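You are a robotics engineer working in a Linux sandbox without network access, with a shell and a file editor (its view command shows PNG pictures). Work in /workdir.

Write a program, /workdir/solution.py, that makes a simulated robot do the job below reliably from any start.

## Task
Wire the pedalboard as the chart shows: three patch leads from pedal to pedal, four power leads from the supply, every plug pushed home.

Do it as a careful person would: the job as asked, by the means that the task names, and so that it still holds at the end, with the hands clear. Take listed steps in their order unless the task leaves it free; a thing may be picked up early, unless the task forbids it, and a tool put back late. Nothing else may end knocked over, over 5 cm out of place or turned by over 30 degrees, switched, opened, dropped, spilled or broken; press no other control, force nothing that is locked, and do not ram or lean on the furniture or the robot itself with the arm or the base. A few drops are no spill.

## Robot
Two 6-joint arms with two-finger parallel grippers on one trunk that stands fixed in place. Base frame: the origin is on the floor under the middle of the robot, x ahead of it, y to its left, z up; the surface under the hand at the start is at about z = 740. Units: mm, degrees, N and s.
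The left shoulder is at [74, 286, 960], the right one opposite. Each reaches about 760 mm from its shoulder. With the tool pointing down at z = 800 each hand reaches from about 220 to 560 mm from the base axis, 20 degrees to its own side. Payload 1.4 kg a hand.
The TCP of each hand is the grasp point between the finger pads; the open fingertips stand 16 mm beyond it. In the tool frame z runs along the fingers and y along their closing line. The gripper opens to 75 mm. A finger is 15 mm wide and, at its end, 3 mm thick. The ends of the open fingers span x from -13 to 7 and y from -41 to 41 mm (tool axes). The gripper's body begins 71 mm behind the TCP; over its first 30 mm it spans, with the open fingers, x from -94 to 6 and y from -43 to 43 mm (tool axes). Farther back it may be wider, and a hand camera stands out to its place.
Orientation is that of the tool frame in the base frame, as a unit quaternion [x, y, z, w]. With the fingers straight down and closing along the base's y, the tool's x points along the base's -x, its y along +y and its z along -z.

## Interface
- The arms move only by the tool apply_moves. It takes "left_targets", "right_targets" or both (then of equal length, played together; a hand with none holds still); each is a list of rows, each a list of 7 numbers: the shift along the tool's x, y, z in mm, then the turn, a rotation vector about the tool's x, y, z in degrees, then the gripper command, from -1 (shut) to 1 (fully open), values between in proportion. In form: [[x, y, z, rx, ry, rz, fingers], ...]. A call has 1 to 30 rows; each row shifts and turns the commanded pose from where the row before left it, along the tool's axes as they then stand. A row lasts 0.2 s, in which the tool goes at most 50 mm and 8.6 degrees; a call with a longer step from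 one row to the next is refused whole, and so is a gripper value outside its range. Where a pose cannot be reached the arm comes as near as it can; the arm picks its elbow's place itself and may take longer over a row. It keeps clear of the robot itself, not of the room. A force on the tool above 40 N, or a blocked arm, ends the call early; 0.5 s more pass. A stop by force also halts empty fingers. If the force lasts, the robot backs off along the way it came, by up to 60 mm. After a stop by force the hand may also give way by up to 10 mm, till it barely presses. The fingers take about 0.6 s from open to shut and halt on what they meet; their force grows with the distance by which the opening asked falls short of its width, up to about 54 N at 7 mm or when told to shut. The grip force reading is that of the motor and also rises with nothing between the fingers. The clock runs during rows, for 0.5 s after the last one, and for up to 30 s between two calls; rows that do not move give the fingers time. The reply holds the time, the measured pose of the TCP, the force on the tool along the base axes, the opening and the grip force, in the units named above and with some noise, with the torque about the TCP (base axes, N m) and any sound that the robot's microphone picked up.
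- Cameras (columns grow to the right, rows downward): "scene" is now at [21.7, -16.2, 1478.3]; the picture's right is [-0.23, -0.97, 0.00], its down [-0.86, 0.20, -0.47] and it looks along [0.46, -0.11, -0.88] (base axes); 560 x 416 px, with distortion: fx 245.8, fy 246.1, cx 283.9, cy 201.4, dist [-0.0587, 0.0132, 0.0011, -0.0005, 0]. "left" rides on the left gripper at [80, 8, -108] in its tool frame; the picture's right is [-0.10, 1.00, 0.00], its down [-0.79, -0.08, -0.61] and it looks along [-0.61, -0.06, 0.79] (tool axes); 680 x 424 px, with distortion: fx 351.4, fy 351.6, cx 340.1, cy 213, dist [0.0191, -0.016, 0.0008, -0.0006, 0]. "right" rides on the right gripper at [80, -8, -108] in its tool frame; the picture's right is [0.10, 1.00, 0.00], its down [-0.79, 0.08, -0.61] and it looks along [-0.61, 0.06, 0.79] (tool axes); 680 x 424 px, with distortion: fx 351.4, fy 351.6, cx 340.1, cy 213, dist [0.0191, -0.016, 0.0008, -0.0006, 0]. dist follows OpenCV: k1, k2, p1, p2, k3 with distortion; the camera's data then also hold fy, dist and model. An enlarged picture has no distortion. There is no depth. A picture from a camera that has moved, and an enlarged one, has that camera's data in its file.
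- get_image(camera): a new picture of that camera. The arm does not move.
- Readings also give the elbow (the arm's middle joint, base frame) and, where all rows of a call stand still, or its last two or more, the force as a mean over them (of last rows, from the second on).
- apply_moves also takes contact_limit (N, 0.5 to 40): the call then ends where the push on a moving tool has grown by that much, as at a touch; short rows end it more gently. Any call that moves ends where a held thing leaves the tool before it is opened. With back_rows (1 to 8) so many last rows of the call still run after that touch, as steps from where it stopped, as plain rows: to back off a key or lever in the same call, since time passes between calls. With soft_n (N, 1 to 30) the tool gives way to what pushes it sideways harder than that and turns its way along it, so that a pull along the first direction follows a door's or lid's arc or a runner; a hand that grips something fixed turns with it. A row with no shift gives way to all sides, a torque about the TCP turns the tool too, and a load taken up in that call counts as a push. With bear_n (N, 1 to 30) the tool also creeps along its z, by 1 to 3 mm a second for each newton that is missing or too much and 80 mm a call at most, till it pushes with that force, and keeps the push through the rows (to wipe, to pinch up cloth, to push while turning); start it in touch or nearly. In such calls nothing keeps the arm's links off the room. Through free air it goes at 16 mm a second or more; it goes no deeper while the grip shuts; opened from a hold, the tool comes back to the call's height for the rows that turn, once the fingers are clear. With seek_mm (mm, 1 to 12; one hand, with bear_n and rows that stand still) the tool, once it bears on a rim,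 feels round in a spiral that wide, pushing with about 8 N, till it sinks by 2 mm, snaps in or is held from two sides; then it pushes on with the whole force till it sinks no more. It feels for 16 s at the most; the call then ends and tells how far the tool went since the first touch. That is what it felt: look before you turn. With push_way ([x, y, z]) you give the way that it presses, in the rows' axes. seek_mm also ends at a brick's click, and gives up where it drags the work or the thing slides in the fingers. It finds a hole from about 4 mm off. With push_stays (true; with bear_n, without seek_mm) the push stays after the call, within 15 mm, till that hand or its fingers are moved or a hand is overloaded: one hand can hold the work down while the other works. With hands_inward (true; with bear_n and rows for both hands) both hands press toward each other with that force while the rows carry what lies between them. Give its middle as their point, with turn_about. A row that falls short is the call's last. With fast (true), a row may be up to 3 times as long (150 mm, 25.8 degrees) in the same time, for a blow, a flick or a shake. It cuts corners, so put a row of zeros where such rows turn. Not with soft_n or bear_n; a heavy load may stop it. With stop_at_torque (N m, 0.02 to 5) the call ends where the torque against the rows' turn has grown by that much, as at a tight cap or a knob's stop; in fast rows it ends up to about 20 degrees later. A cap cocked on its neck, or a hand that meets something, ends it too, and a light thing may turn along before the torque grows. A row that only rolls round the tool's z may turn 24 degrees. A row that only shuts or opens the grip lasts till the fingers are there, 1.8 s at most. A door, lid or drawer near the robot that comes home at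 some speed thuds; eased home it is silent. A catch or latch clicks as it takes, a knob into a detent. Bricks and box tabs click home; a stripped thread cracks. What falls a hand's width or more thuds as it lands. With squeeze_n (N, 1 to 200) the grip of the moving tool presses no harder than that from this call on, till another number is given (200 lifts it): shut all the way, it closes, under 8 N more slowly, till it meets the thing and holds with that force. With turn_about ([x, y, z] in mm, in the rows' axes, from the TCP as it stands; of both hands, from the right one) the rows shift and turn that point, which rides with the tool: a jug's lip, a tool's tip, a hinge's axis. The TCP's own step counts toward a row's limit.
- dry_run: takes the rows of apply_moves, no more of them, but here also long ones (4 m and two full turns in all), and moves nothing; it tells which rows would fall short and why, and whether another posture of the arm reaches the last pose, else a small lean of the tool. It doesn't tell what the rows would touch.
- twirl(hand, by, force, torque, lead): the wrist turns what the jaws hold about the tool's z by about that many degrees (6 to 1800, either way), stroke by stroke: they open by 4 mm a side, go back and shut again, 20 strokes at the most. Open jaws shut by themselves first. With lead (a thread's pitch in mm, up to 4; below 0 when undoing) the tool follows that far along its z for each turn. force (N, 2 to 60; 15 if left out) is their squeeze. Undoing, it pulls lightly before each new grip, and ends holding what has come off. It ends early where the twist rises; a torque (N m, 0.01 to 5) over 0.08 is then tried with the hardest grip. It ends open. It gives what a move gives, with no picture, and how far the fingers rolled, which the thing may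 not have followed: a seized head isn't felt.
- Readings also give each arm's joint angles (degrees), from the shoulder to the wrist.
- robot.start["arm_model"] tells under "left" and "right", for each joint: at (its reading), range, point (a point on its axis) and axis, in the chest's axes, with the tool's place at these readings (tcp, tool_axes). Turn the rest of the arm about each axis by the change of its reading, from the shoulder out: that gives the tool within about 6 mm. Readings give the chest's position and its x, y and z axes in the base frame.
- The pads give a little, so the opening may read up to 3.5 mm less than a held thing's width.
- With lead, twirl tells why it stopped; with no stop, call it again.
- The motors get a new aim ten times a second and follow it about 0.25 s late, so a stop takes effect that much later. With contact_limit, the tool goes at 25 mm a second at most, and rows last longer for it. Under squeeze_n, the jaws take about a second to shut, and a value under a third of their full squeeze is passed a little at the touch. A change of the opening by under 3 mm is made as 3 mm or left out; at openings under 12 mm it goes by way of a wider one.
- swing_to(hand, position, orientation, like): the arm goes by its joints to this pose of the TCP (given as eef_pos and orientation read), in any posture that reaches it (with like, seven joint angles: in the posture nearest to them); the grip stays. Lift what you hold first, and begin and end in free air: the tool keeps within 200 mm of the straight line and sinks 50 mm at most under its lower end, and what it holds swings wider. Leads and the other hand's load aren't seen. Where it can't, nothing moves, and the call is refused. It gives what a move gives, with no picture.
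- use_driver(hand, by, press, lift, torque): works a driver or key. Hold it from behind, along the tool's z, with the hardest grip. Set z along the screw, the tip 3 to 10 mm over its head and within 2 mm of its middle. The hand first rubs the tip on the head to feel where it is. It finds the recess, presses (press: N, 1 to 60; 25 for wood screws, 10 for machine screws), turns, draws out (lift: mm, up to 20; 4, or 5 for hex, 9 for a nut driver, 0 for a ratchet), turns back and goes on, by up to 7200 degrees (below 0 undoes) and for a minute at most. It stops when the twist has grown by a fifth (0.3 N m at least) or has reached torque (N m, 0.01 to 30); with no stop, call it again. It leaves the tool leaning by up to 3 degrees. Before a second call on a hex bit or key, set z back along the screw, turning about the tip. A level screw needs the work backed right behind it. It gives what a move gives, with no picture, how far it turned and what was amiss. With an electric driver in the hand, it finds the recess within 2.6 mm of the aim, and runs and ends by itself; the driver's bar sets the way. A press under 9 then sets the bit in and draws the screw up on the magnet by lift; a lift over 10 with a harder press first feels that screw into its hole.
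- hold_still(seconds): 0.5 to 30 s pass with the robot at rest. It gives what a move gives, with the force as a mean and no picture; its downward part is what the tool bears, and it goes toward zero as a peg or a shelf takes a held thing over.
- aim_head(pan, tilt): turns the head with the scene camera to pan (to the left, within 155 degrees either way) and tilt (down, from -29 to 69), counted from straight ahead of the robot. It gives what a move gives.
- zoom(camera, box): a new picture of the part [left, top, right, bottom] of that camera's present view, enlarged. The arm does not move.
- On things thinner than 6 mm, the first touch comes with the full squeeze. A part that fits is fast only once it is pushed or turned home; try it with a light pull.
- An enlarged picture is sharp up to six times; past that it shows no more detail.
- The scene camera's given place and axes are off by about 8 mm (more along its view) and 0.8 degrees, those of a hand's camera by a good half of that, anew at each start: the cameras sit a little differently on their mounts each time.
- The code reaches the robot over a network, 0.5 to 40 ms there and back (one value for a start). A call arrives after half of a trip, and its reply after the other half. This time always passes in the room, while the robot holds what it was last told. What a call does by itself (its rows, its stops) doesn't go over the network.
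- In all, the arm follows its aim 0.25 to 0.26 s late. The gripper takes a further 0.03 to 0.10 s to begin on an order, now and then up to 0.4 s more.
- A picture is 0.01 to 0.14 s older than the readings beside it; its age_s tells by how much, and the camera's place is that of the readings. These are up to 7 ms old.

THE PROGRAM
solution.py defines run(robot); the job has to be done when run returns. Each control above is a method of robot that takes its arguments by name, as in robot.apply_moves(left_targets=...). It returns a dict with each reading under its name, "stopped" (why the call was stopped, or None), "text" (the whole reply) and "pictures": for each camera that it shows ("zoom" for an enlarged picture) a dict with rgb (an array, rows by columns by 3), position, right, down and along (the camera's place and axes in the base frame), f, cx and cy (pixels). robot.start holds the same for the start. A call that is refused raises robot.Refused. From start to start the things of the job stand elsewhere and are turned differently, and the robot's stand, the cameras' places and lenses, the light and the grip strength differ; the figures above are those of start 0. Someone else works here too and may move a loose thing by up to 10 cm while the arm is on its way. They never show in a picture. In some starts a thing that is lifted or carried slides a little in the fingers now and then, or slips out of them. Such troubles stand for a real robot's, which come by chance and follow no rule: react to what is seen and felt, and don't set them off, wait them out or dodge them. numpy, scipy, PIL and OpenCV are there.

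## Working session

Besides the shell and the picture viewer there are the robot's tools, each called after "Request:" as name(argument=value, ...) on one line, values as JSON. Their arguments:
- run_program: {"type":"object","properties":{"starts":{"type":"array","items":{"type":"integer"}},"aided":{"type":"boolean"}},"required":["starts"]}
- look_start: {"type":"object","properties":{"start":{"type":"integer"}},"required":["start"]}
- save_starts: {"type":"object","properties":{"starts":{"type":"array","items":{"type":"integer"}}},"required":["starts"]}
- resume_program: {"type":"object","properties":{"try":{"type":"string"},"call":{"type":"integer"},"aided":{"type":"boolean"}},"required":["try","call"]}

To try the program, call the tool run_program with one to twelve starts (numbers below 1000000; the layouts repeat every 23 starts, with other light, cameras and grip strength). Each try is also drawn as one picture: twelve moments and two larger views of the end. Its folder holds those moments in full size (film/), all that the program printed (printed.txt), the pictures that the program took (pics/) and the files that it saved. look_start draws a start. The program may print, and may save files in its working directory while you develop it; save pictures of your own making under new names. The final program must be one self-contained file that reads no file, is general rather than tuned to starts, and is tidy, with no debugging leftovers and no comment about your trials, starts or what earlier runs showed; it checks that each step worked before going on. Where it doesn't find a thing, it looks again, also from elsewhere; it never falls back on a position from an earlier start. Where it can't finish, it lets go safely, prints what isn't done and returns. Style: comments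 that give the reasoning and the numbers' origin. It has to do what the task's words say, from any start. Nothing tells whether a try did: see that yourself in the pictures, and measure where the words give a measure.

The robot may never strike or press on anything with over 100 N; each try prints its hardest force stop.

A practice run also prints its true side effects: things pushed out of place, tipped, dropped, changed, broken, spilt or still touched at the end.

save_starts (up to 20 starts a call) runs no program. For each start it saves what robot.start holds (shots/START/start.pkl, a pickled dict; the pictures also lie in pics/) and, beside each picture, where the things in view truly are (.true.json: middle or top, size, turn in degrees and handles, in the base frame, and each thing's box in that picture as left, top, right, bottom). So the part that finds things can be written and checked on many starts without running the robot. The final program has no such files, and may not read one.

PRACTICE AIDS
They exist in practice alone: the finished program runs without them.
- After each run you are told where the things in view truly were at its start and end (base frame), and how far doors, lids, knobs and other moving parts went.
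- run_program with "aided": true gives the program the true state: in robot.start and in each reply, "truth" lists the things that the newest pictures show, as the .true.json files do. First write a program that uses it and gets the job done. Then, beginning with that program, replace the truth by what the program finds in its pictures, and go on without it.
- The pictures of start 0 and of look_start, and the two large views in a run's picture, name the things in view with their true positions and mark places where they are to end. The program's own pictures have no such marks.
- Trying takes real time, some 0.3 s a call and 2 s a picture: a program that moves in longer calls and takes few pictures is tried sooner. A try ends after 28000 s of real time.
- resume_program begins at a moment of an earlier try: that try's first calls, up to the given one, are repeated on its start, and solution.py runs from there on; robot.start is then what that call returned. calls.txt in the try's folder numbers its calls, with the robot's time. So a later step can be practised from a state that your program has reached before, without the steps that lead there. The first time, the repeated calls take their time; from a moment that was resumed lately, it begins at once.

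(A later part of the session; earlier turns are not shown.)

```bash
cd /workdir; grep -v 'settle\|<d\|  look\|^ lead\|    or \|step -' runs/036_start0/log.txt | cut -c1-260 | sed -n 1,260p
```

```text
board 0.90 53
  tips left [1.1 0.5 -1.5 0.1] [0.3 0.0 -0.6 -0.2] [-1.0 -1.3 4.6 -0.3 -0.3 0.1] [-1.5 -1.4 5.7 -0.3 -0.3 -0.1]
  tips right [4.2 0.1 3.0 0.6] [0.7 -0.4 0.2 0.4] [-3.6 6.2 -1.8 -0.4 -0.3 -0.1] [-3.9 4.9 -1.0 -0.4 -0.4 -0.2]
== round 1 call 27 t 48.10 real 40.03
slid ([0.1 -0.1 0.0] 0.01)
 step 4.13 orange [-179.2 299.2] 74.27 left (0.00 0.00 20.00 0.00) DRIVE OUT (6 [-192.9 206.2 0.0] 218.00)
  no marks left 0
  near (([-0.5 6.7] 0.65 1.16))
  hover [2.9 2.5 -0.9] [0.5 0.2 -0.9] z -1.87 [-0.2 -1.0 1.0] 1.93
  down [-1.0 -1.3 -1.5] (-1.70 1.30 5.70)
  grip 12.10 [0.7 1.3 1.5]
  hold [1.7 0.4 -1.8] [-0.5 -0.9 0.2] 1.95 at [13.7 0.4 -11.8] 12.10
  target [0.1 -0.2 -0.0]
  hold [-3.4 -0.8 2.1] [-0.1 2.3 -0.0] 2.12 at [10.0 -0.4 -10.4] 12.10
  mark 48
    F 1.50 [3.0 -1.7 0.4] [0.2 -0.3 -0.3] (-2.80 1.50 -0.30)
    F 1.50 [8.6 0.5 -0.5] [0.2 -0.3 0.1] (-1.40 -0.10 -0.50)
    F 1.50 [12.8 0.3 -0.7] [0.3 -0.3 0.0] (-3.30 1.60 -0.10)
    F 1.50 [13.8 0.5 -0.8] [0.7 0.2 0.0] (-3.90 0.70 -0.20)
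    F 4.50 [18.0 0.2 -0.6] [0.5 -0.4 0.2] (-8.00 2.60 -1.50)
    F 4.50 [20.5 0.5 -0.7] [0.6 -0.2 0.1] (-7.50 1.00 -0.70)
    F 7.50 [21.9 0.4 -0.4] [0.8 0.5 -0.3] (-1.20 -1.00 0.00)
    F 10.50 [24.6 0.3 -0.8] [0.8 -0.1 -0.1] (-7.90 3.20 0.40)
    F 10.50 [25.1 0.7 -0.9] [0.7 0.4 -0.2] (-9.70 1.50 0.00)
    F 13.50 [28.5 0.3 -0.5] [0.7 -0.1 -0.1] (-4.10 -0.10 0.50)
  ! (heard: snap)
    F 13.50 [31.3 0.5 -0.6] [1.1 0.1 -0.3] (-6.80 2.20 -0.90)
    F 8.10 [31.4 0.9 -0.5] [1.3 0.4 -0.3] (-4.10 1.30 -0.10)
    F 1.50 [31.1 1.2 -0.5] [1.1 -0.1 -0.1] (2.60 -1.70 0.10)
  pushed DRIVE OUT True 13.50 31.41
== round 2 call 64 t 103.70 real 113.57
slid ([0.2 -0.1 0.0] -0.00)
 step 2.39 orange [-192.9 193.5] -167.94 left (16.00 0.00 20.00 0.00) PHASE IN 
  no marks left 0
  near (([-9.8 -1.3] -1.82 1.07))
  hover [5.9 -1.2 2.1] [-0.1 0.6 2.1] z 1.08 [-1.8 8.4 -0.6] 1.85
  down [-0.1 0.8 0.1] (0.00 -0.50 2.50)
  grip 12.10 [-0.2 -1.0 -0.1]
  hold [-0.0 -0.3 0.3] [-0.9 -1.7 0.4] 2.22 at [12.6 -0.3 -8.3] 12.10
  target [0.3 0.6 0.1]
  hold [-1.1 0.3 -0.7] [0.4 -0.9 -0.3] 2.17 at [11.5 0.0 -9.0] 12.10
  mark 88
    F 1.50 [6.2 0.1 -0.2] [-0.2 -0.2 0.2] (-1.90 0.50 -1.30)
    F 1.50 [13.2 -0.1 -0.3] [-0.2 -0.1 0.2] (-2.30 0.80 -1.70)
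    F 1.50 [14.0 -0.0 -0.6] [0.1 0.7 -0.2] (-4.20 1.10 1.00)
    F 4.50 [18.2 -0.4 -0.5] [-0.3 0.3 -0.0] (-4.40 0.60 -2.20)
    F 4.50 [20.6 -0.3 -0.7] [-0.1 0.4 -0.0] (-6.10 0.40 -0.30)
    F 7.50 [20.9 0.1 -0.8] [0.3 0.9 -0.2] (-6.00 0.40 0.90)
    F 10.50 [22.2 -0.1 -0.5] [0.2 0.5 -0.2] (-4.40 -0.90 0.90)
    F 13.50 [29.7 0.5 0.4] [-0.2 -0.7 -0.1] (0.50 -2.60 -0.10)
  ! (heard: snap)
    F 13.50 [36.2 1.0 -0.2] [0.5 -0.1 -0.1] (-3.40 -1.90 1.90)
    F 8.10 [36.0 0.8 -0.9] [0.8 0.5 -0.3] (-9.80 2.20 0.30)
    F 1.50 [35.9 1.3 -0.6] [0.8 0.3 -0.2] (1.10 -1.40 0.80)
  pushed PHASE IN True 13.50 35.97
== round 3 call 102 t 159.70 real 190.59
slid ([2.1 0.7 0.0] -0.40)
 step 5.33 orange [-216.6 -223.9] -96.32 right (0.00 0.00 30.00 0.00) REVERB IN (0 [-180.8 -142.2 0.0] 142.00)
  no marks right 0
  near (([-2.6 -6.6] -0.58 1.15))
  hover [2.2 -1.7 -0.0] [-0.7 0.2 -0.0] z -1.04 [0.2 -0.5 -0.7] 2.15
  down [-0.1 1.8 -1.3] (-3.80 0.30 3.80)
  grip 11.90 [-0.1 -0.2 1.2]
  hold [-0.3 0.2 0.4] [0.1 0.7 0.2] 2.30 at [8.7 0.2 -11.5] 11.90
  target [0.4 0.3 -0.1]
  hold [1.1 -1.2 0.7] [0.1 -0.4 -0.1] 2.38 at [9.8 -1.0 -10.8] 11.90
  mark 122
    F 1.50 [4.4 -1.1 0.3] [-0.2 -0.4 -0.2] (-3.50 -0.60 -0.70)
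    F 1.50 [11.0 -1.6 -0.2] [-0.1 -0.2 -0.3] (-1.70 -0.30 -1.90)
    F 1.50 [11.9 -1.3 -0.5] [-0.0 0.7 -0.2] (-4.40 -0.50 0.70)
    F 4.50 [13.1 -1.2 -0.5] [-0.1 0.7 -0.3] (-9.80 -0.30 1.60)
    F 7.50 [18.9 -1.1 -0.3] [-0.1 0.4 -0.2] (-6.20 -0.20 -1.40)
    F 7.50 [19.3 -1.1 -0.9] [-0.1 1.6 -0.4] (-7.90 -0.60 2.90)
    F 10.50 [19.1 -1.0 -1.1] [-0.1 1.6 -0.3] (-1.90 -0.20 2.30)
    F 13.50 [22.5 -1.5 -0.6] [-0.2 0.9 -0.2] (-5.50 -0.20 0.30)
    F 13.50 [23.0 -1.5 -0.9] [-0.2 1.2 -0.2] (-8.40 0.40 3.20)
  ! (stops so far: 1 stopped in row 12 (left hand): the arm was blocked (hand on something outside); the commanded pose is now the measured one)
    F 1.50 [21.9 -2.6 -1.2] [-0.5 0.7 -0.2] (5.50 0.20 -0.70)
  pushed REVERB IN False 13.50 23.03
  short [-5.1 -1.8 9.2 -6.3 -6.0 -2.6] t: 219.7
left_eef_pos: [194.0, 458.0, 1029.3]
left_orientation: [-0.28, 0.932, 0.071, 0.217]
left_force: [0.7, -0.7, 0.6]
left_ft_torque: [0.03, 0.0, 0.02]
left_gripper_width: 0.0
left_gripper_force: 41.7
left_joint angles: [-52.3, -27.1, 0.0, 114.8, 67.0, 82.4, -17.1]
left_elbow: [-1.1, 221.0, 1195
MISS the left arm did not get where it was sent
  short [-4.4 -3.6 9.3 -8.0 -7.9 -1.9] t: 225.9
left_eef_pos: [193.8, 457.7, 1029.2]
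left_orientation: [-0.28, 0.933, 0.072, 0.217]
left_force: [-0.4, -0.7, -0.4]
left_ft_torque: [-0.01, -0.01, 0.04]
left_gripper_width: 0.0
left_gripper_force: 41.6
left_joint angles: [-52.2, -27.2, 0.0, 114.9, 67.0, 82.4, -17.1]
left_elbow: [-2.0, 220.0,
== round 4 call 143 t 227.80 real 280.68
slid ([1.4 -0.5 0.0] 0.29)
  target [0.2 -0.5 0.1]
  seat REVERB IN [-11.0 -0.1 -0.1] [-11.1 -0.1 0.0] [-0.3 0.7 -0.2] 2.31
  down [0.1 -1.4 0.3] (2.30 -0.50 0.30)
  grip 12.10 [0.7 0.9 -0.1]
    F 1.50 [18.9 -0.1 -0.3] [0.0 0.5 -0.1] (-5.90 -1.30 2.20)
    F 4.50 [18.9 -0.0 0.1] [0.1 0.7 -0.1] (-7.80 -0.60 0.10)
    F 7.50 [19.1 0.1 0.1] [0.1 0.7 -0.1] (-5.40 -0.50 1.50)
    F 10.50 [19.2 0.5 -0.2] [0.2 0.7 -0.0] (-8.10 -0.30 3.60)
    F 13.50 [19.4 1.2 -0.2] [0.4 0.7 0.1] (-4.10 -0.70 4.40)
  ! (stops so far: 2 stopped in row 12 (left hand): the arm was blocked (hand on something outside); the commanded pose is now the measured one)
    F 1.50 [17.8 0.4 -1.0] [0.2 0.4 -0.0] (6.20 -0.70 0.30)
  pushed REVERB IN False 13.50 19.44
  short [-5.5 -2.1 9.7 -6.5 -6.8 -2.7] t: 263.8
left_eef_pos: [194.2, 459.3, 1030.7]
left_orientation: [-0.28, 0.933, 0.075, 0.213]
left_force: [2.2, -0.1, 0.1]
left_ft_torque: [0.03, 0.01, 0.01]
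left_gripper_width: 0.0
left_gripper_force: 41.7
left_joint angles: [-51.8, -26.8, 0.0, 114.3, 67.2, 83.1, -16.9]
left_elbow: [-1.0, 222.0, 119
MISS the left arm did not get where it was sent
  short [-3.2 -3.1 7.8 -7.3 -6.8 -1.3] t: 270.0
left_eef_pos: [193.9, 459.0, 1030.7]
left_orientation: [-0.279, 0.933, 0.075, 0.212]
left_force: [-0.4, 0.0, 0.8]
left_ft_torque: [0.0, -0.01, -0.02]
left_gripper_width: 0.0
left_gripper_force: 41.9
left_joint angles: [-51.9, -26.8, 0.0, 114.2, 67.4, 83.1, -17.0]
left_elbow: [-1.0, 222.0, 1
== round 5 call 169 t 271.90 real 332.26
slid ([0.0 -0.0 0.0] 0.00)
  target [0.1 -0.6 -0.1]
  seat REVERB IN [-10.9 -0.4 -0.4] [-11.4 -0.4 0.0] [0.0 0.5 0.1] 2.30
  down [-1.6 0.1 -0.2] (0.40 0.30 -1.10)
  grip 12.10 [1.6 0.2 0.3]
    F 1.50 [19.0 0.6 0.1] [0.1 0.3 -0.0] (-5.50 0.00 0.50)
    F 4.50 [19.1 0.9 0.3] [0.2 0.4 0.0] (-8.40 -0.70 -1.20)
    F 7.50 [19.0 0.5 0.4] [0.2 0.6 -0.1] (-0.40 -1.00 -1.80)
    F 10.50 [18.8 0.5 -0.4] [0.3 0.8 -0.2] (-5.50 -0.30 2.80)
    F 13.50 [18.6 0.6 -0.4] [0.3 1.2 -0.2] (-6.90 1.00 3.10)
  ! (stops so far: 3 stopped in row 12 (left hand): the arm was blocked (hand on something outside); the commanded pose is now the measured one)
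    F 1.50 [17.5 -0.4 -1.0] [0.2 0.4 -0.2] (6.00 -0.30 -0.50)
  pushed REVERB IN False 13.50 18.62
  short [-5.9 -1.2 8.1 -5.7 -6.2 -3.2] t: 308.1
left_eef_pos: [195.0, 454.9, 1025.7]
left_orientation: [-0.279, 0.933, 0.07, 0.217]
left_force: [1.1, 0.6, 1.2]
left_ft_torque: [-0.02, -0.02, -0.02]
left_gripper_width: 0.0
left_gripper_force: 41.9
left_joint angles: [-51.5, -27.7, 0.0, 115.9, 66.4, 82.6, -16.5]
left_elbow: [-4.2, 220.0, 1
MISS the left arm did not get where it was sent
  short [-4.3 -5.0 10.0 -8.1 -7.7 -1.6] t: 314.4
left_eef_pos: [194.9, 455.0, 1025.8]
left_orientation: [-0.279, 0.933, 0.07, 0.217]
left_force: [0.2, 0.0, -0.8]
left_ft_torque: [0.0, 0.0, 0.03]
left_gripper_width: 0.0
left_gripper_force: 41.6
left_joint angles: [-51.5, -27.7, 0.0, 115.9, 66.5, 82.6, -16.5]
left_elbow: [-4.2, 220.0, 1194.
== round 6 call 195 t 316.30 real 386.12
slid ([0.1 -0.0 0.0] 0.01)
  target [0.1 -0.2 -0.1]
  seat REVERB IN [-10.9 -0.0 -0.3] [-11.2 -0.0 0.0] [0.3 0.7 0.1] 2.31
  down [0.6 0.3 1.5] (-0.90 -0.20 -0.20)
  grip 11.90 [-0.1 -0.4 -1.2]
    F 1.50 [18.7 0.1 -0.2] [0.1 0.3 -0.1] (-4.20 0.40 0.10)
    F 4.50 [18.8 0.5 0.0] [0.2 0.6 -0.0] (-7.50 0.50 1.60)
    F 7.50 [18.8 0.6 -0.2] [0.2 0.8 0.0] (-8.00 1.00 3.60)
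    F 10.50 [18.8 1.1 -0.2] [0.2 1.1 0.1] (-4.10 0.70 2.40)
    F 13.50 [19.2 1.2 -0.3] [0.2 0.9 0.1] (-4.20 -1.10 3.70)
  ! (stops so far: 4 stopped in row 12 (left hand): the arm was blocked (hand on something outside); the commanded pose is now the measured one)
    F 1.50 [17.8 0.9 -1.1] [0.1 0.4 0.0] (5.40 0.40 -0.20)
  pushed REVERB IN False 13.50 19.16
  short [-5.3 -1.5 8.1 -5.5 -6.4 -3.0] t: 352.6
left_eef_pos: [193.9, 457.5, 1025.5]
left_orientation: [-0.282, 0.932, 0.072, 0.216]
left_force: [1.2, 0.8, 2.5]
left_ft_torque: [0.02, 0.04, 0.06]
left_gripper_width: 0.0
left_gripper_force: 42.2
left_joint angles: [-52.0, -27.4, 0.0, 115.9, 66.2, 82.7, -16.7]
left_elbow: [-2.9, 220.0, 119
MISS the left arm did not get where it was sent
  short [-4.4 -3.5 8.8 -7.9 -7.2 -1.9] t: 359.0
left_eef_pos: [193.8, 457.5, 1025.4]
left_orientation: [-0.282, 0.932, 0.073, 0.216]
left_force: [0.2, 0.3, 0.0]
left_ft_torque: [-0.01, 0.02, 0.0]
left_gripper_width: 0.0
left_gripper_force: 41.6
left_joint angles: [-52.0, -27.4, 0.0, 115.9, 66.2, 82.7, -16.7]
left_elbow: [-2.9, 220.0, 119
== round 7 call 221 t 360.90 real 440.55
slid ([0.1 -0.0 0.0] 0.01)
 step 6.72 orange [-193.9 -159.8] 147.34 right (180.00 0.00 30.00 0.00) None ([-165.7 -117.8 -23.8] -70.00)
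  near (([-1.4 -0.2] 1.99 1.06))
  hover [1.0 0.4 3.4] [-4.1 -0.5 3.4] z 2.42 [-8.9 7.1 2.8] 2.07
  down [-1.8 -0.9 0.7] (-4.20 -0.80 5.50)
  grip 12.10 [0.3 -0.2 0.2]
== round 8 call 239 t 387.20 real 468.62
slid ([0.1 -0.0 0.0] 0.01)
 step 1.62 orange [-164.8 -120.8] 120.90 right (-8.00 0.00 20.00 0.00) DELAY OUT 
  no marks right 3
  near (([-5.4 7.4] -1.28 1.17))
  hover [4.7 1.0 2.1] [-0.5 -0.3 2.1] z 1.06 [-13.1 7.8 -0.6] 1.83
  down [-0.5 0.7 -0.2] (0.50 0.40 2.30)
  grip 12.20 [1.2 1.5 0.1]
  hold [-1.5 -1.6 0.9] [-4.6 -0.1 0.3] 2.01 at [9.7 -1.6 -8.1] 12.20
  target [0.1 -0.7 0.0]
  hold [-0.2 1.6 0.3] [-4.0 0.0 0.2] 2.37 at [9.5 -0.0 -7.9] 12.20
  mark 261
    F 1.50 [5.0 0.7 0.6] [0.1 -0.0 0.1] (1.10 1.10 -1.50)
    F 1.50 [11.5 0.5 0.4] [0.1 -0.3 0.1] (-3.00 1.10 -0.50)
    F 1.50 [12.7 0.5 0.0] [0.1 0.7 0.1] (-6.60 0.90 1.40)
    F 4.50 [14.3 0.7 0.5] [0.1 0.7 0.1] (-5.00 0.20 0.40)
    F 7.50 [16.4 1.1 0.4] [0.1 0.7 0.2] (-4.90 -0.60 -0.80)
    F 10.50 [19.7 1.1 -0.0] [0.1 0.3 0.3] (-6.60 -0.20 0.70)
    F 10.50 [20.7 1.0 -0.5] [0.1 0.8 0.2] (-4.40 0.00 2.60)
    F 13.50 [21.5 1.0 -0.4] [0.2 1.1 0.4] (-3.10 0.90 1.40)
    F 14.83 [22.9 0.6 -0.1] [0.3 0.7 0.3] (-1.20 -0.20 -0.20)
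    F 14.83 [23.2 0.9 -0.3] [0.3 0.7 0.3] (-3.90 -0.20 1.40)
  ! (stops so far: 5 stopped in row 12 (left hand): the arm was blocked (hand on something outside); the commanded pose is now the measured one)
    F 1.50 [22.0 0.8 -0.9] [0.3 0.2 0.3] (5.90 0.30 -0.70)
  pushed DELAY OUT False 14.83 23.19
  short [-4.9 -2.6 8.5 -5.2 -6.1 -2.7] t: 450.9
left_eef_pos: [195.8, 461.2, 1024.5]
left_orientation: [-0.282, 0.933, 0.07, 0.214]
left_force: [1.7, 0.6, 2.0]
left_ft_torque: [0.0, -0.02, -0.01]
left_gripper_width: 0.0
left_gripper_force: 41.5
left_joint angles: [-52.4, -26.2, 0.0, 115.5, 65.8, 82.4, -17.0]
left_elbow: [1.0, 223.0, 1197
MISS the left arm did not get where it was sent
  short [-3.7 -3.2 8.5 -7.5 -7.0 -0.7] t: 457.4
left_eef_pos: [195.6, 460.8, 1024.2]
left_orientation: [-0.282, 0.933, 0.07, 0.213]
left_force: [0.2, -0.2, -0.6]
left_ft_torque: [-0.01, -0.02, 0.0]
left_gripper_width: 0.0
left_gripper_force: 41.6
left_joint angles: [-52.3, -26.3, 0.0, 115.6, 65.9, 82.4, -17.1]
left_elbow: [1.0, 223.0, 11
== round 9 call 282 t 459.30 real 572.78
slid ([1.0 -0.3 0.0] 0.19)
  target [0.0 -0.7 -0.2]
  seat DELAY OUT [-10.8 0.2 0.3] [-10.5 0.2 0.0] [-3.7 0.9 -0.1] 2.29
  down [-0.9 -1.1 -0.3] (0.60 1.00 0.20)
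  grip 12.20 [0.9 0.7 0.1]
    F 1.50 [19.7 0.4 -0.3] [0.2 0.7 0.1] (-5.20 0.30 2.40)
    F 4.50 [19.3 0.4 -0.3] [0.2 0.8 0.1] (-4.60 0.30 1.30)
    F 7.50 [19.4 0.3 -0.2] [0.2 0.7 -0.0] (-2.40 -1.50 1.90)
    F 10.50 [19.4 0.5 -0.3] [0.2 0.9 0.0] (-3.30 0.10 1.30)
    F 13.50 [19.5 0.2 -0.6] [0.3 0.8 -0.1] (-4.60 -0.20 5.00)
    F 14.83 [19.4 0.3 -0.7] [0.3 0.9 -0.1] (-4.50 -0.70 4.10)
```

View /workdir/runs/036_start0/film.png

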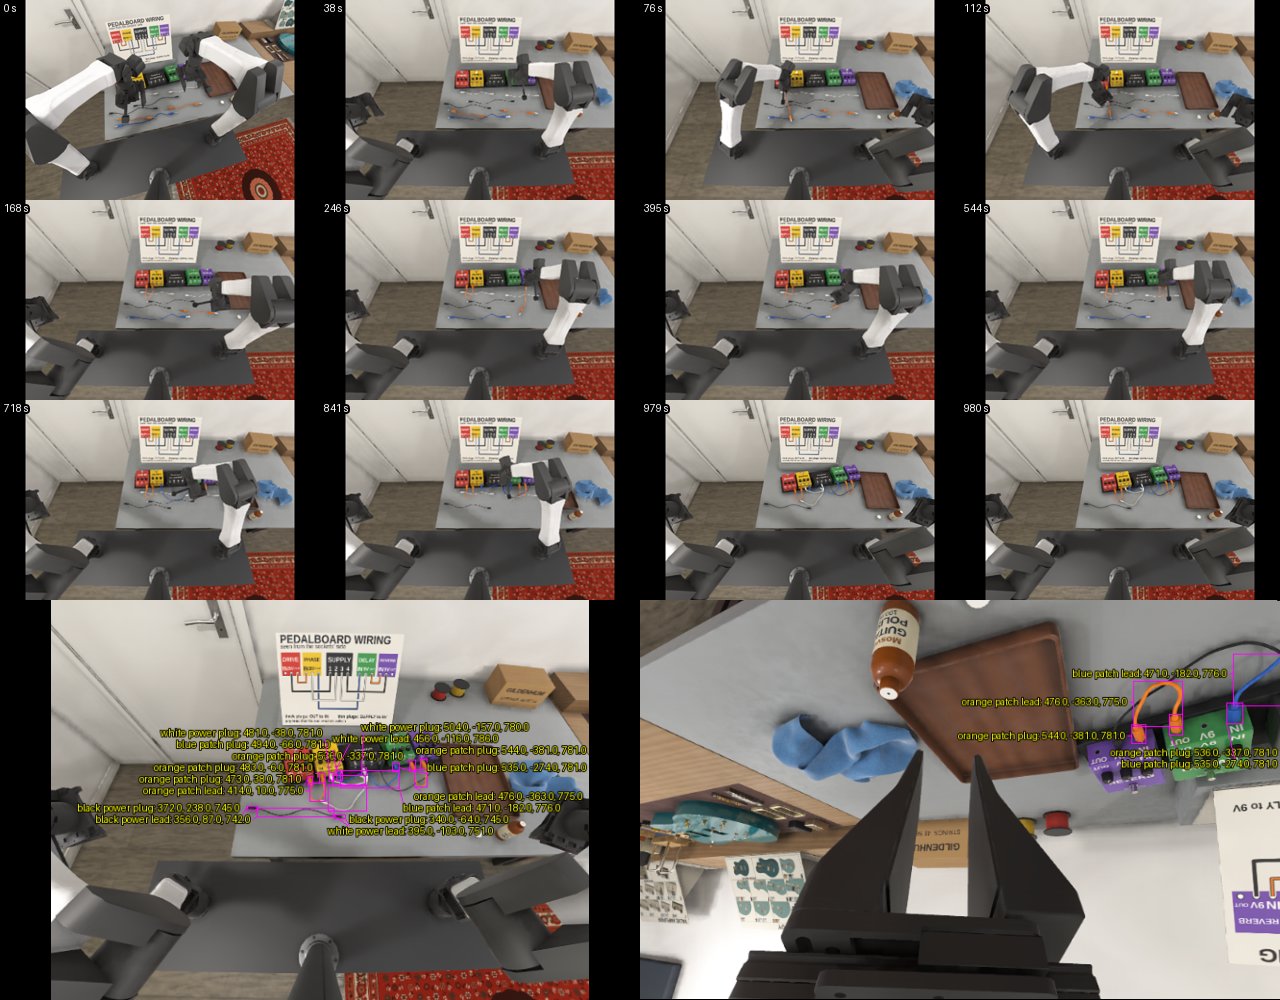

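```bash
cd /workdir; grep -v 'settle\|<d\|  look\|^ lead\|    or \|step -\|^left_' runs/036_start0/log.txt | cut -c1-200 | awk '/== round 12 /{p=1} p'
```

```text
== round 12 call 363 t 600.10 real 753.23
slid ([0.0 -0.0 0.0] -0.01)
 step 6.03 blue [-238.8 -28.9] -92.17 right (16.00 0.00 20.00 0.00) DELAY IN (0 [-204.3 166.7 0.0] 114.71)
  near (([-1.7 -3.8] 1.14 1.18))
  hover [-0.2 -1.7 0.5] [-0.2 0.9 0.5] z -0.52 [-0.3 0.7 0.1] 1.90
  down [-1.1 1.7 -1.1] (-1.00 -0.70 4.30)
  grip 12.10 [0.2 -0.5 0.8]
  hold [1.7 0.3 -0.9] [0.3 -0.7 0.3] 2.32 at [14.0 0.3 -10.1] 12.10
  target [0.1 0.0 0.1]
  hold [0.0 -0.3 1.0] [-0.1 0.7 -0.2] 2.30 at [13.9 0.1 -9.1] 11.90
  mark 385
    F 1.50 [4.4 0.4 -0.2] [-0.1 -0.5 0.1] (-2.40 -0.40 -1.50)
    F 1.50 [11.4 0.5 -0.7] [-0.3 -0.5 -0.0] (-5.20 -0.90 -0.10)
    F 1.50 [11.9 0.3 -1.0] [-0.6 0.8 0.1] (-3.80 0.30 0.80)
    F 4.50 [16.5 -0.1 -0.6] [-0.5 0.3 0.0] (-1.20 0.90 0.40)
    F 4.50 [19.1 0.0 -1.0] [-0.5 0.6 0.0] (-8.00 0.00 1.60)
    F 4.50 [19.1 -0.0 -1.1] [-0.6 1.1 0.0] (-9.00 -1.30 2.00)
    F 7.50 [19.6 0.2 -0.7] [-0.3 1.3 0.1] (-2.90 -0.20 3.00)
    F 10.50 [19.9 0.3 -1.3] [-0.3 1.3 0.1] (-7.70 -1.20 1.20)
    F 13.50 [21.3 -0.0 -1.4] [-0.4 0.8 0.0] (-5.60 -1.10 2.60)
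    F 16.50 [21.3 -0.0 -1.2] [-0.4 1.1 0.0] (-9.80 -1.80 3.10)
    F 17.21 [23.4 0.2 -1.0] [-0.4 0.9 0.0] (-6.20 -0.60 0.20)
    F 17.21 [29.0 1.8 -0.8] [0.0 0.2 0.2] (-5.80 -0.60 1.00)
  ! (heard: snap)
    F 17.21 [31.4 0.4 -1.2] [-0.5 0.8 -0.1] (-5.60 -0.30 3.00)
    F 10.32 [31.7 0.1 -0.8] [-0.2 0.8 -0.1] (0.50 0.90 1.40)
    F 1.50 [31.6 0.0 -1.0] [-0.2 0.5 -0.1] (3.10 0.70 1.10)
  pushed DELAY IN True 17.21 31.71
== round 13 call 403 t 660.20 real 844.03
slid ([0.2 -0.1 0.0] 0.02)
 step 2.07 blue [-229.1 128.4] 113.33 right (0.00 0.00 30.00 0.00) PHASE OUT 
  no marks right 0
  near (([-7.4 12.1] 0.53 1.09))
  hover [5.1 1.5 2.1] [-5.0 -0.5 2.1] z 1.11 [-14.5 0.5 -0.4] 1.67
  down [-0.1 -0.3 -1.0] (-0.80 -1.90 4.70)
  grip 12.20 [-0.1 0.8 0.9]
  hold [-0.3 -2.0 0.7] [-0.8 -0.6 0.6] 1.52 at [8.8 -2.0 -10.9] 12.20
  target [0.0 0.7 0.5]
  hold [0.9 2.3 0.3] [-0.5 -1.2 -0.2] 1.52 at [9.6 0.3 -10.6] 12.20
  mark 424
    F 1.50 [6.7 0.1 0.8] [0.3 -0.6 -0.2] (-3.90 -2.20 -1.10)
    F 1.50 [13.5 -0.1 0.7] [-0.0 -0.2 -0.3] (-4.60 -2.60 -0.30)
    F 1.50 [13.8 -0.7 0.5] [-0.7 0.6 -0.2] (-4.90 -1.90 1.50)
    F 4.50 [14.6 -0.0 0.1] [-0.4 0.5 -0.2] (-4.60 -1.10 0.90)
    F 7.50 [21.7 -0.4 0.5] [-0.4 -0.6 -0.4] (-1.00 1.40 0.70)
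    F 7.50 [22.0 -0.4 -0.3] [-0.9 0.4 0.0] (-8.60 -3.60 1.30)
    F 10.50 [22.1 -0.6 -0.2] [-0.9 0.4 0.1] (-2.60 1.70 1.60)
  ! (heard: snap)
    F 13.50 [31.3 0.1 0.6] [0.2 -0.8 -0.3] (0.80 2.70 -0.30)
    F 8.10 [31.7 -0.1 0.2] [-0.4 -0.1 -0.2] (-3.60 -1.00 -0.90)
    F 1.50 [31.9 -0.2 0.3] [-0.5 -0.1 -0.1] (-1.80 -0.30 0.40)
  pushed PHASE OUT True 13.50 31.71
== round 14 call 437 t 708.20 real 918.83
slid ([0.2 -0.1 0.0] 0.02)
 step 1.92 black [-129.3 -110.5] -91.82 right (0.00 0.00 30.00 0.00) REVERB 9V (0 [-115.1 31.7 0.0] 97.37)
  near (([-0.1 -1.7] -3.73 1.01))
  hover [-2.4 -0.5 0.4] [-0.1 -0.4 0.4] z 0.93 [-0.2 -1.1 -0.4] 2.49
  down [-0.2 -0.4 -0.0] (-0.80 0.90 2.40)
  grip 9.00 [0.0 0.9 -0.4]
  hold [1.9 0.2 -1.2] [-0.5 -0.5 0.2] 2.26 at [11.9 0.2 -12.9] 8.80
  target [0.3 -0.6 -0.3]
  hold [2.1 0.1 0.4] [0.7 -0.9 -0.3] 2.23 at [14.1 0.3 -12.4] 8.80
  mark 459
    F 1.50 [4.1 0.2 1.3] [0.3 -0.3 -0.0] (-3.40 1.30 0.30)
    F 1.50 [4.5 0.9 1.1] [0.6 0.9 0.1] (-5.10 0.40 1.30)
    F 4.50 [6.4 1.5 1.5] [0.7 0.9 -0.2] (-9.30 0.40 -1.90)
    F 7.50 [7.4 1.1 1.1] [0.4 0.9 -0.2] (-5.20 -0.40 1.40)
    F 10.50 [7.9 1.3 0.9] [0.4 1.2 -0.1] (-6.90 2.00 0.90)
    F 12.70 [8.5 1.9 0.7] [0.6 1.1 0.1] (-3.90 1.00 2.40)
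  ! (stops so far: 9, the hardest at 141 N stopped in row 12 (left hand): the force on the tool passed its limit at 141 N (the readings are from after the stop); the commanded pose is now the measured
    F 1.50 [7.3 1.9 0.2] [0.4 0.5 0.1] (0.60 1.00 0.60)
  pushed REVERB 9V False 12.70 8.46
  short [0.0 -1.0 -0.1 -5.6 -0.0 -0.1] t: 769.4
MISS the right arm did not get where it was sent
== round 15 call 477 t 775.20 real 1019.84
slid ([0.3 -0.1 0.0] 0.03)
  target [0.4 -0.2 0.3]
  seat REVERB 9V [-4.4 -0.1 1.5] [-2.7 -0.1 0.0] [-0.1 2.1 0.5] 1.98
  down [2.2 -0.3 2.2] (-1.10 0.70 -0.10)
  grip 9.20 [-2.2 0.2 -2.3]
    F 1.50 [6.6 -0.2 -0.2] [0.3 0.9 -0.1] (-4.80 1.50 1.10)
    F 4.50 [7.0 0.2 0.2] [0.4 1.1 -0.0] (-2.60 -0.70 1.40)
    F 7.50 [6.8 1.0 0.1] [0.7 1.1 0.1] (-5.80 0.20 3.00)
    F 10.50 [7.5 1.7 -0.1] [0.9 1.1 0.3] (-2.80 -0.10 2.10)
  ! (heard: snap)
    F 12.70 [10.6 1.5 -0.3] [1.0 0.6 0.2] (-5.90 -0.50 3.60)
    F 7.62 [10.6 1.5 -0.5] [0.9 0.2 0.1] (-6.90 1.30 1.50)
    F 1.50 [10.8 1.1 -0.3] [0.8 0.0 0.1] (-1.00 0.90 2.20)
  pushed REVERB 9V True 12.70 10.57
== round 16 call 497 t 801.90 real 1054.14
slid ([0.4 -0.1 0.0] 0.06)
 step 1.96 black [-132.6 -2.6] 90.79 right (0.00 0.00 30.00 0.00) supply 4 
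  near (([1.9 -7.4] -3.51 0.89))
  hover [-0.6 0.5 1.8] [10.9 2.3 1.8] z 2.26 [-9.3 -0.1 2.3] 2.55
  down [-0.4 -0.0 -0.6] (0.50 -0.70 0.10)
  grip 9.00 [0.4 -1.1 -0.0]
  hold [0.1 -1.1 -1.0] [-2.0 -1.1 1.1] 1.91 at [9.7 -1.1 -13.2] 9.00
  target [0.8 -3.0 -0.1]
slid ([0.3 -0.2 0.0] 0.05)
  target [0.7 -2.7 -0.1]
  hold [-0.2 1.6 1.3] [-0.7 -1.6 -0.4] 1.61 at [9.4 0.5 -11.9] 9.20
  mark 522
    F 1.50 [1.7 3.5 1.1] [0.7 0.3 0.5] (-6.00 4.20 0.80)
    F 1.50 [1.6 3.4 1.1] [0.5 0.9 0.5] (-5.70 5.60 -0.40)
    F 4.50 [2.3 3.3 1.1] [0.6 1.0 0.5] (-10.90 3.20 0.80)
    F 7.50 [3.3 3.3 1.3] [0.5 1.1 0.5] (-6.70 5.50 1.90)
    F 10.50 [4.6 3.3 1.5] [0.4 1.2 0.5] (-3.10 7.60 0.90)
    F 13.50 [5.2 3.3 1.5] [0.4 1.0 0.5] (-3.00 7.40 -0.50)
    F 16.50 [5.7 2.0 1.2] [0.2 0.6 0.3] (-6.60 4.20 1.50)
  ! (heard: snap)
    F 19.50 [21.4 -0.4 2.6] [0.2 -2.5 0.1] (0.80 5.50 -4.80)
    F 11.70 [21.1 -1.1 1.1] [-0.9 0.5 0.5] (-7.50 4.00 2.00)
    F 1.50 [21.3 -1.7 1.2] [-0.9 0.1 0.3] (-0.30 5.00 2.60)
  pushed supply 4 True 19.50 21.12
== round 17 call 535 t 853.40 real 1196.39
slid ([11.8 -4.7 0.0] 2.43)
 step 3.94 white [-114.9 -283.0] -94.71 right (0.00 0.00 30.00 0.00) supply 2 (0 [-152.5 -60.8 0.0] 116.00)
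  no marks right 0
  near (([-0.0 -2.7] -0.70 1.14))
  hover [-4.6 0.4 2.1] [-3.3 0.2 2.1] z 2.60 [0.2 -0.4 -1.2] 2.44
  down [-0.5 1.2 0.7] (0.50 0.40 -0.10)
  grip 8.80 [0.6 -0.9 -0.7]
  hold [1.6 0.2 -1.5] [2.1 -2.4 0.2] 2.01 at [11.0 0.2 -13.0] 8.80
  target [-0.5 2.4 0.3]
  hold [2.4 0.2 -0.2] [2.1 0.2 -0.7] 2.16 at [13.4 0.5 -13.1] 8.80
  mark 557
    F 1.50 [0.6 -0.1 0.6] [0.1 -0.2 -0.1] (-5.60 -3.60 1.20)
    F 1.50 [0.9 -0.8 0.2] [-0.2 0.7 -0.2] (-6.10 -3.50 2.00)
    F 4.50 [2.1 -1.7 0.6] [-0.2 0.6 -0.3] (-7.60 -2.90 3.40)
    F 7.50 [3.5 -1.5 0.8] [-0.2 0.8 -0.3] (-1.80 -0.20 2.00)
    F 10.50 [4.5 -1.1 0.8] [-0.2 0.6 -0.3] (-2.30 -1.70 4.20)
    F 13.50 [5.4 -1.4 0.3] [-0.4 0.7 -0.3] (-4.00 -1.70 4.80)
  ! (heard: snap)
    F 16.50 [8.7 -1.0 1.0] [-0.5 0.5 -0.5] (-4.80 -1.70 2.60)
    F 9.90 [9.0 -1.6 0.8] [-0.6 0.5 -0.2] (-2.90 -1.40 1.30)
    F 1.50 [8.7 -0.8 0.5] [-0.3 0.2 -0.1] (-5.30 -3.70 4.10)
  pushed supply 2 True 16.50 8.96
== round 18 call 569 t 903.00 real 1326.16
slid ([-0.0 0.1 0.0] -0.00)
 step 0.50 white [-95.6 63.5] 44.84 right (0.00 0.00 30.00 0.00) PHASE 9V 
  near (([1.6 4.2] 0.62 1.13))
  hover [-3.7 1.3 3.2] [-3.9 -0.6 3.2] z 3.69 [-16.6 0.7 0.0] 2.24
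  down [0.9 -1.5 1.3] (-3.60 -1.40 0.40)
  grip 9.40 [-0.8 1.5 -1.2]
  hold [3.9 -0.6 -3.2] [-0.5 -2.1 0.7] 1.45 at [14.7 -0.6 -14.2] 9.40
  target [-0.6 0.6 0.4]
  hold [1.6 0.9 -1.3] [-0.2 -6.9 -0.4] 1.84 at [16.3 0.3 -15.5] 9.40
  mark 589
    F 1.50 [5.4 -0.2 0.9] [-0.1 -0.3 0.1] (-3.60 -1.80 -0.50)
    F 1.50 [5.8 -0.6 0.6] [-0.6 0.4 0.3] (-6.70 -2.20 0.70)
    F 4.50 [6.1 -0.5 0.7] [-0.6 0.8 0.3] (-7.90 -2.20 0.10)
    F 7.50 [6.4 -0.5 0.2] [-0.4 0.8 0.4] (-4.80 -1.20 2.10)
    F 10.50 [7.4 -0.5 0.7] [-0.5 0.7 0.4] (-1.00 0.40 0.70)
    F 13.50 [7.9 -0.2 -0.8] [-0.9 1.2 0.5] (-5.40 -2.70 2.30)
  ! (heard: snap)
    F 15.93 [13.2 -0.2 -1.6] [-0.7 -0.1 0.3] (-9.90 -4.80 -0.90)
    F 9.56 [13.5 -0.4 -1.5] [-0.8 0.3 0.4] (-3.50 0.40 0.50)
    F 1.50 [13.4 -0.5 -1.1] [-0.7 0.1 0.5] (2.00 2.80 -0.50)
  pushed PHASE 9V True 15.93 13.48
== round 19 call 601 t 947.10 real 1397.14
slid ([0.2 0.1 0.0] -0.04)
 step 4.45 white [-71.7 36.7] -98.12 right (16.00 0.00 30.00 0.00) DELAY 9V (0 [-174.0 -12.6 0.0] 116.00)
  near (([-1.8 -3.5] -2.85 0.92))
  hover [-2.9 -1.5 2.1] [-2.8 0.9 2.1] z 2.59 [0.2 0.3 -0.8] 1.65
  down [0.1 0.3 0.9] (-1.50 -1.10 0.20)
  grip 8.80 [-1.6 1.6 -0.0]
  hold [2.3 0.6 -0.2] [-0.3 -0.2 0.3] 1.48 at [13.3 0.6 -12.3] 8.80
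  short [-5.7 -1.9 -0.1 4.2 15.0 -5.3] t: 966.2
MISS the right arm did not get where it was sent
== round 20 call 623 t 979.20 real 1483.02
slid None
slid None
slid None
END calls 632 t 979.20 real 1487.06 cpu 50.68
```

```bash
cd /workdir/runs/036_start0; ls pics | tail -24 | tr '\n' ' '; python3 - <<'E'
import cv2,numpy as np
ims=[cv2.imread(f'plan{n:02d}.png') for n in (14,16,17,19)]
cv2.imwrite('/workdir/dev/m1.png',np.vstack([np.hstack(ims[:2]),np.hstack(ims[2:])]))
E
```

```text
658_right.json 658_right.png 659_zoom.json 659_zoom.png 666_zoom.json 666_zoom.png 677_zoom.json 677_zoom.png 678_zoom.json 678_zoom.png 679_scene.json 679_scene.png 680_zoom.json 680_zoom.png 681_zoom.json 681_zoom.png 682_scene.json 682_scene.png 683_zoom.json 683_zoom.png 684_zoom.json 684_zoom.png 685_scene.json 685_scene.png 
```

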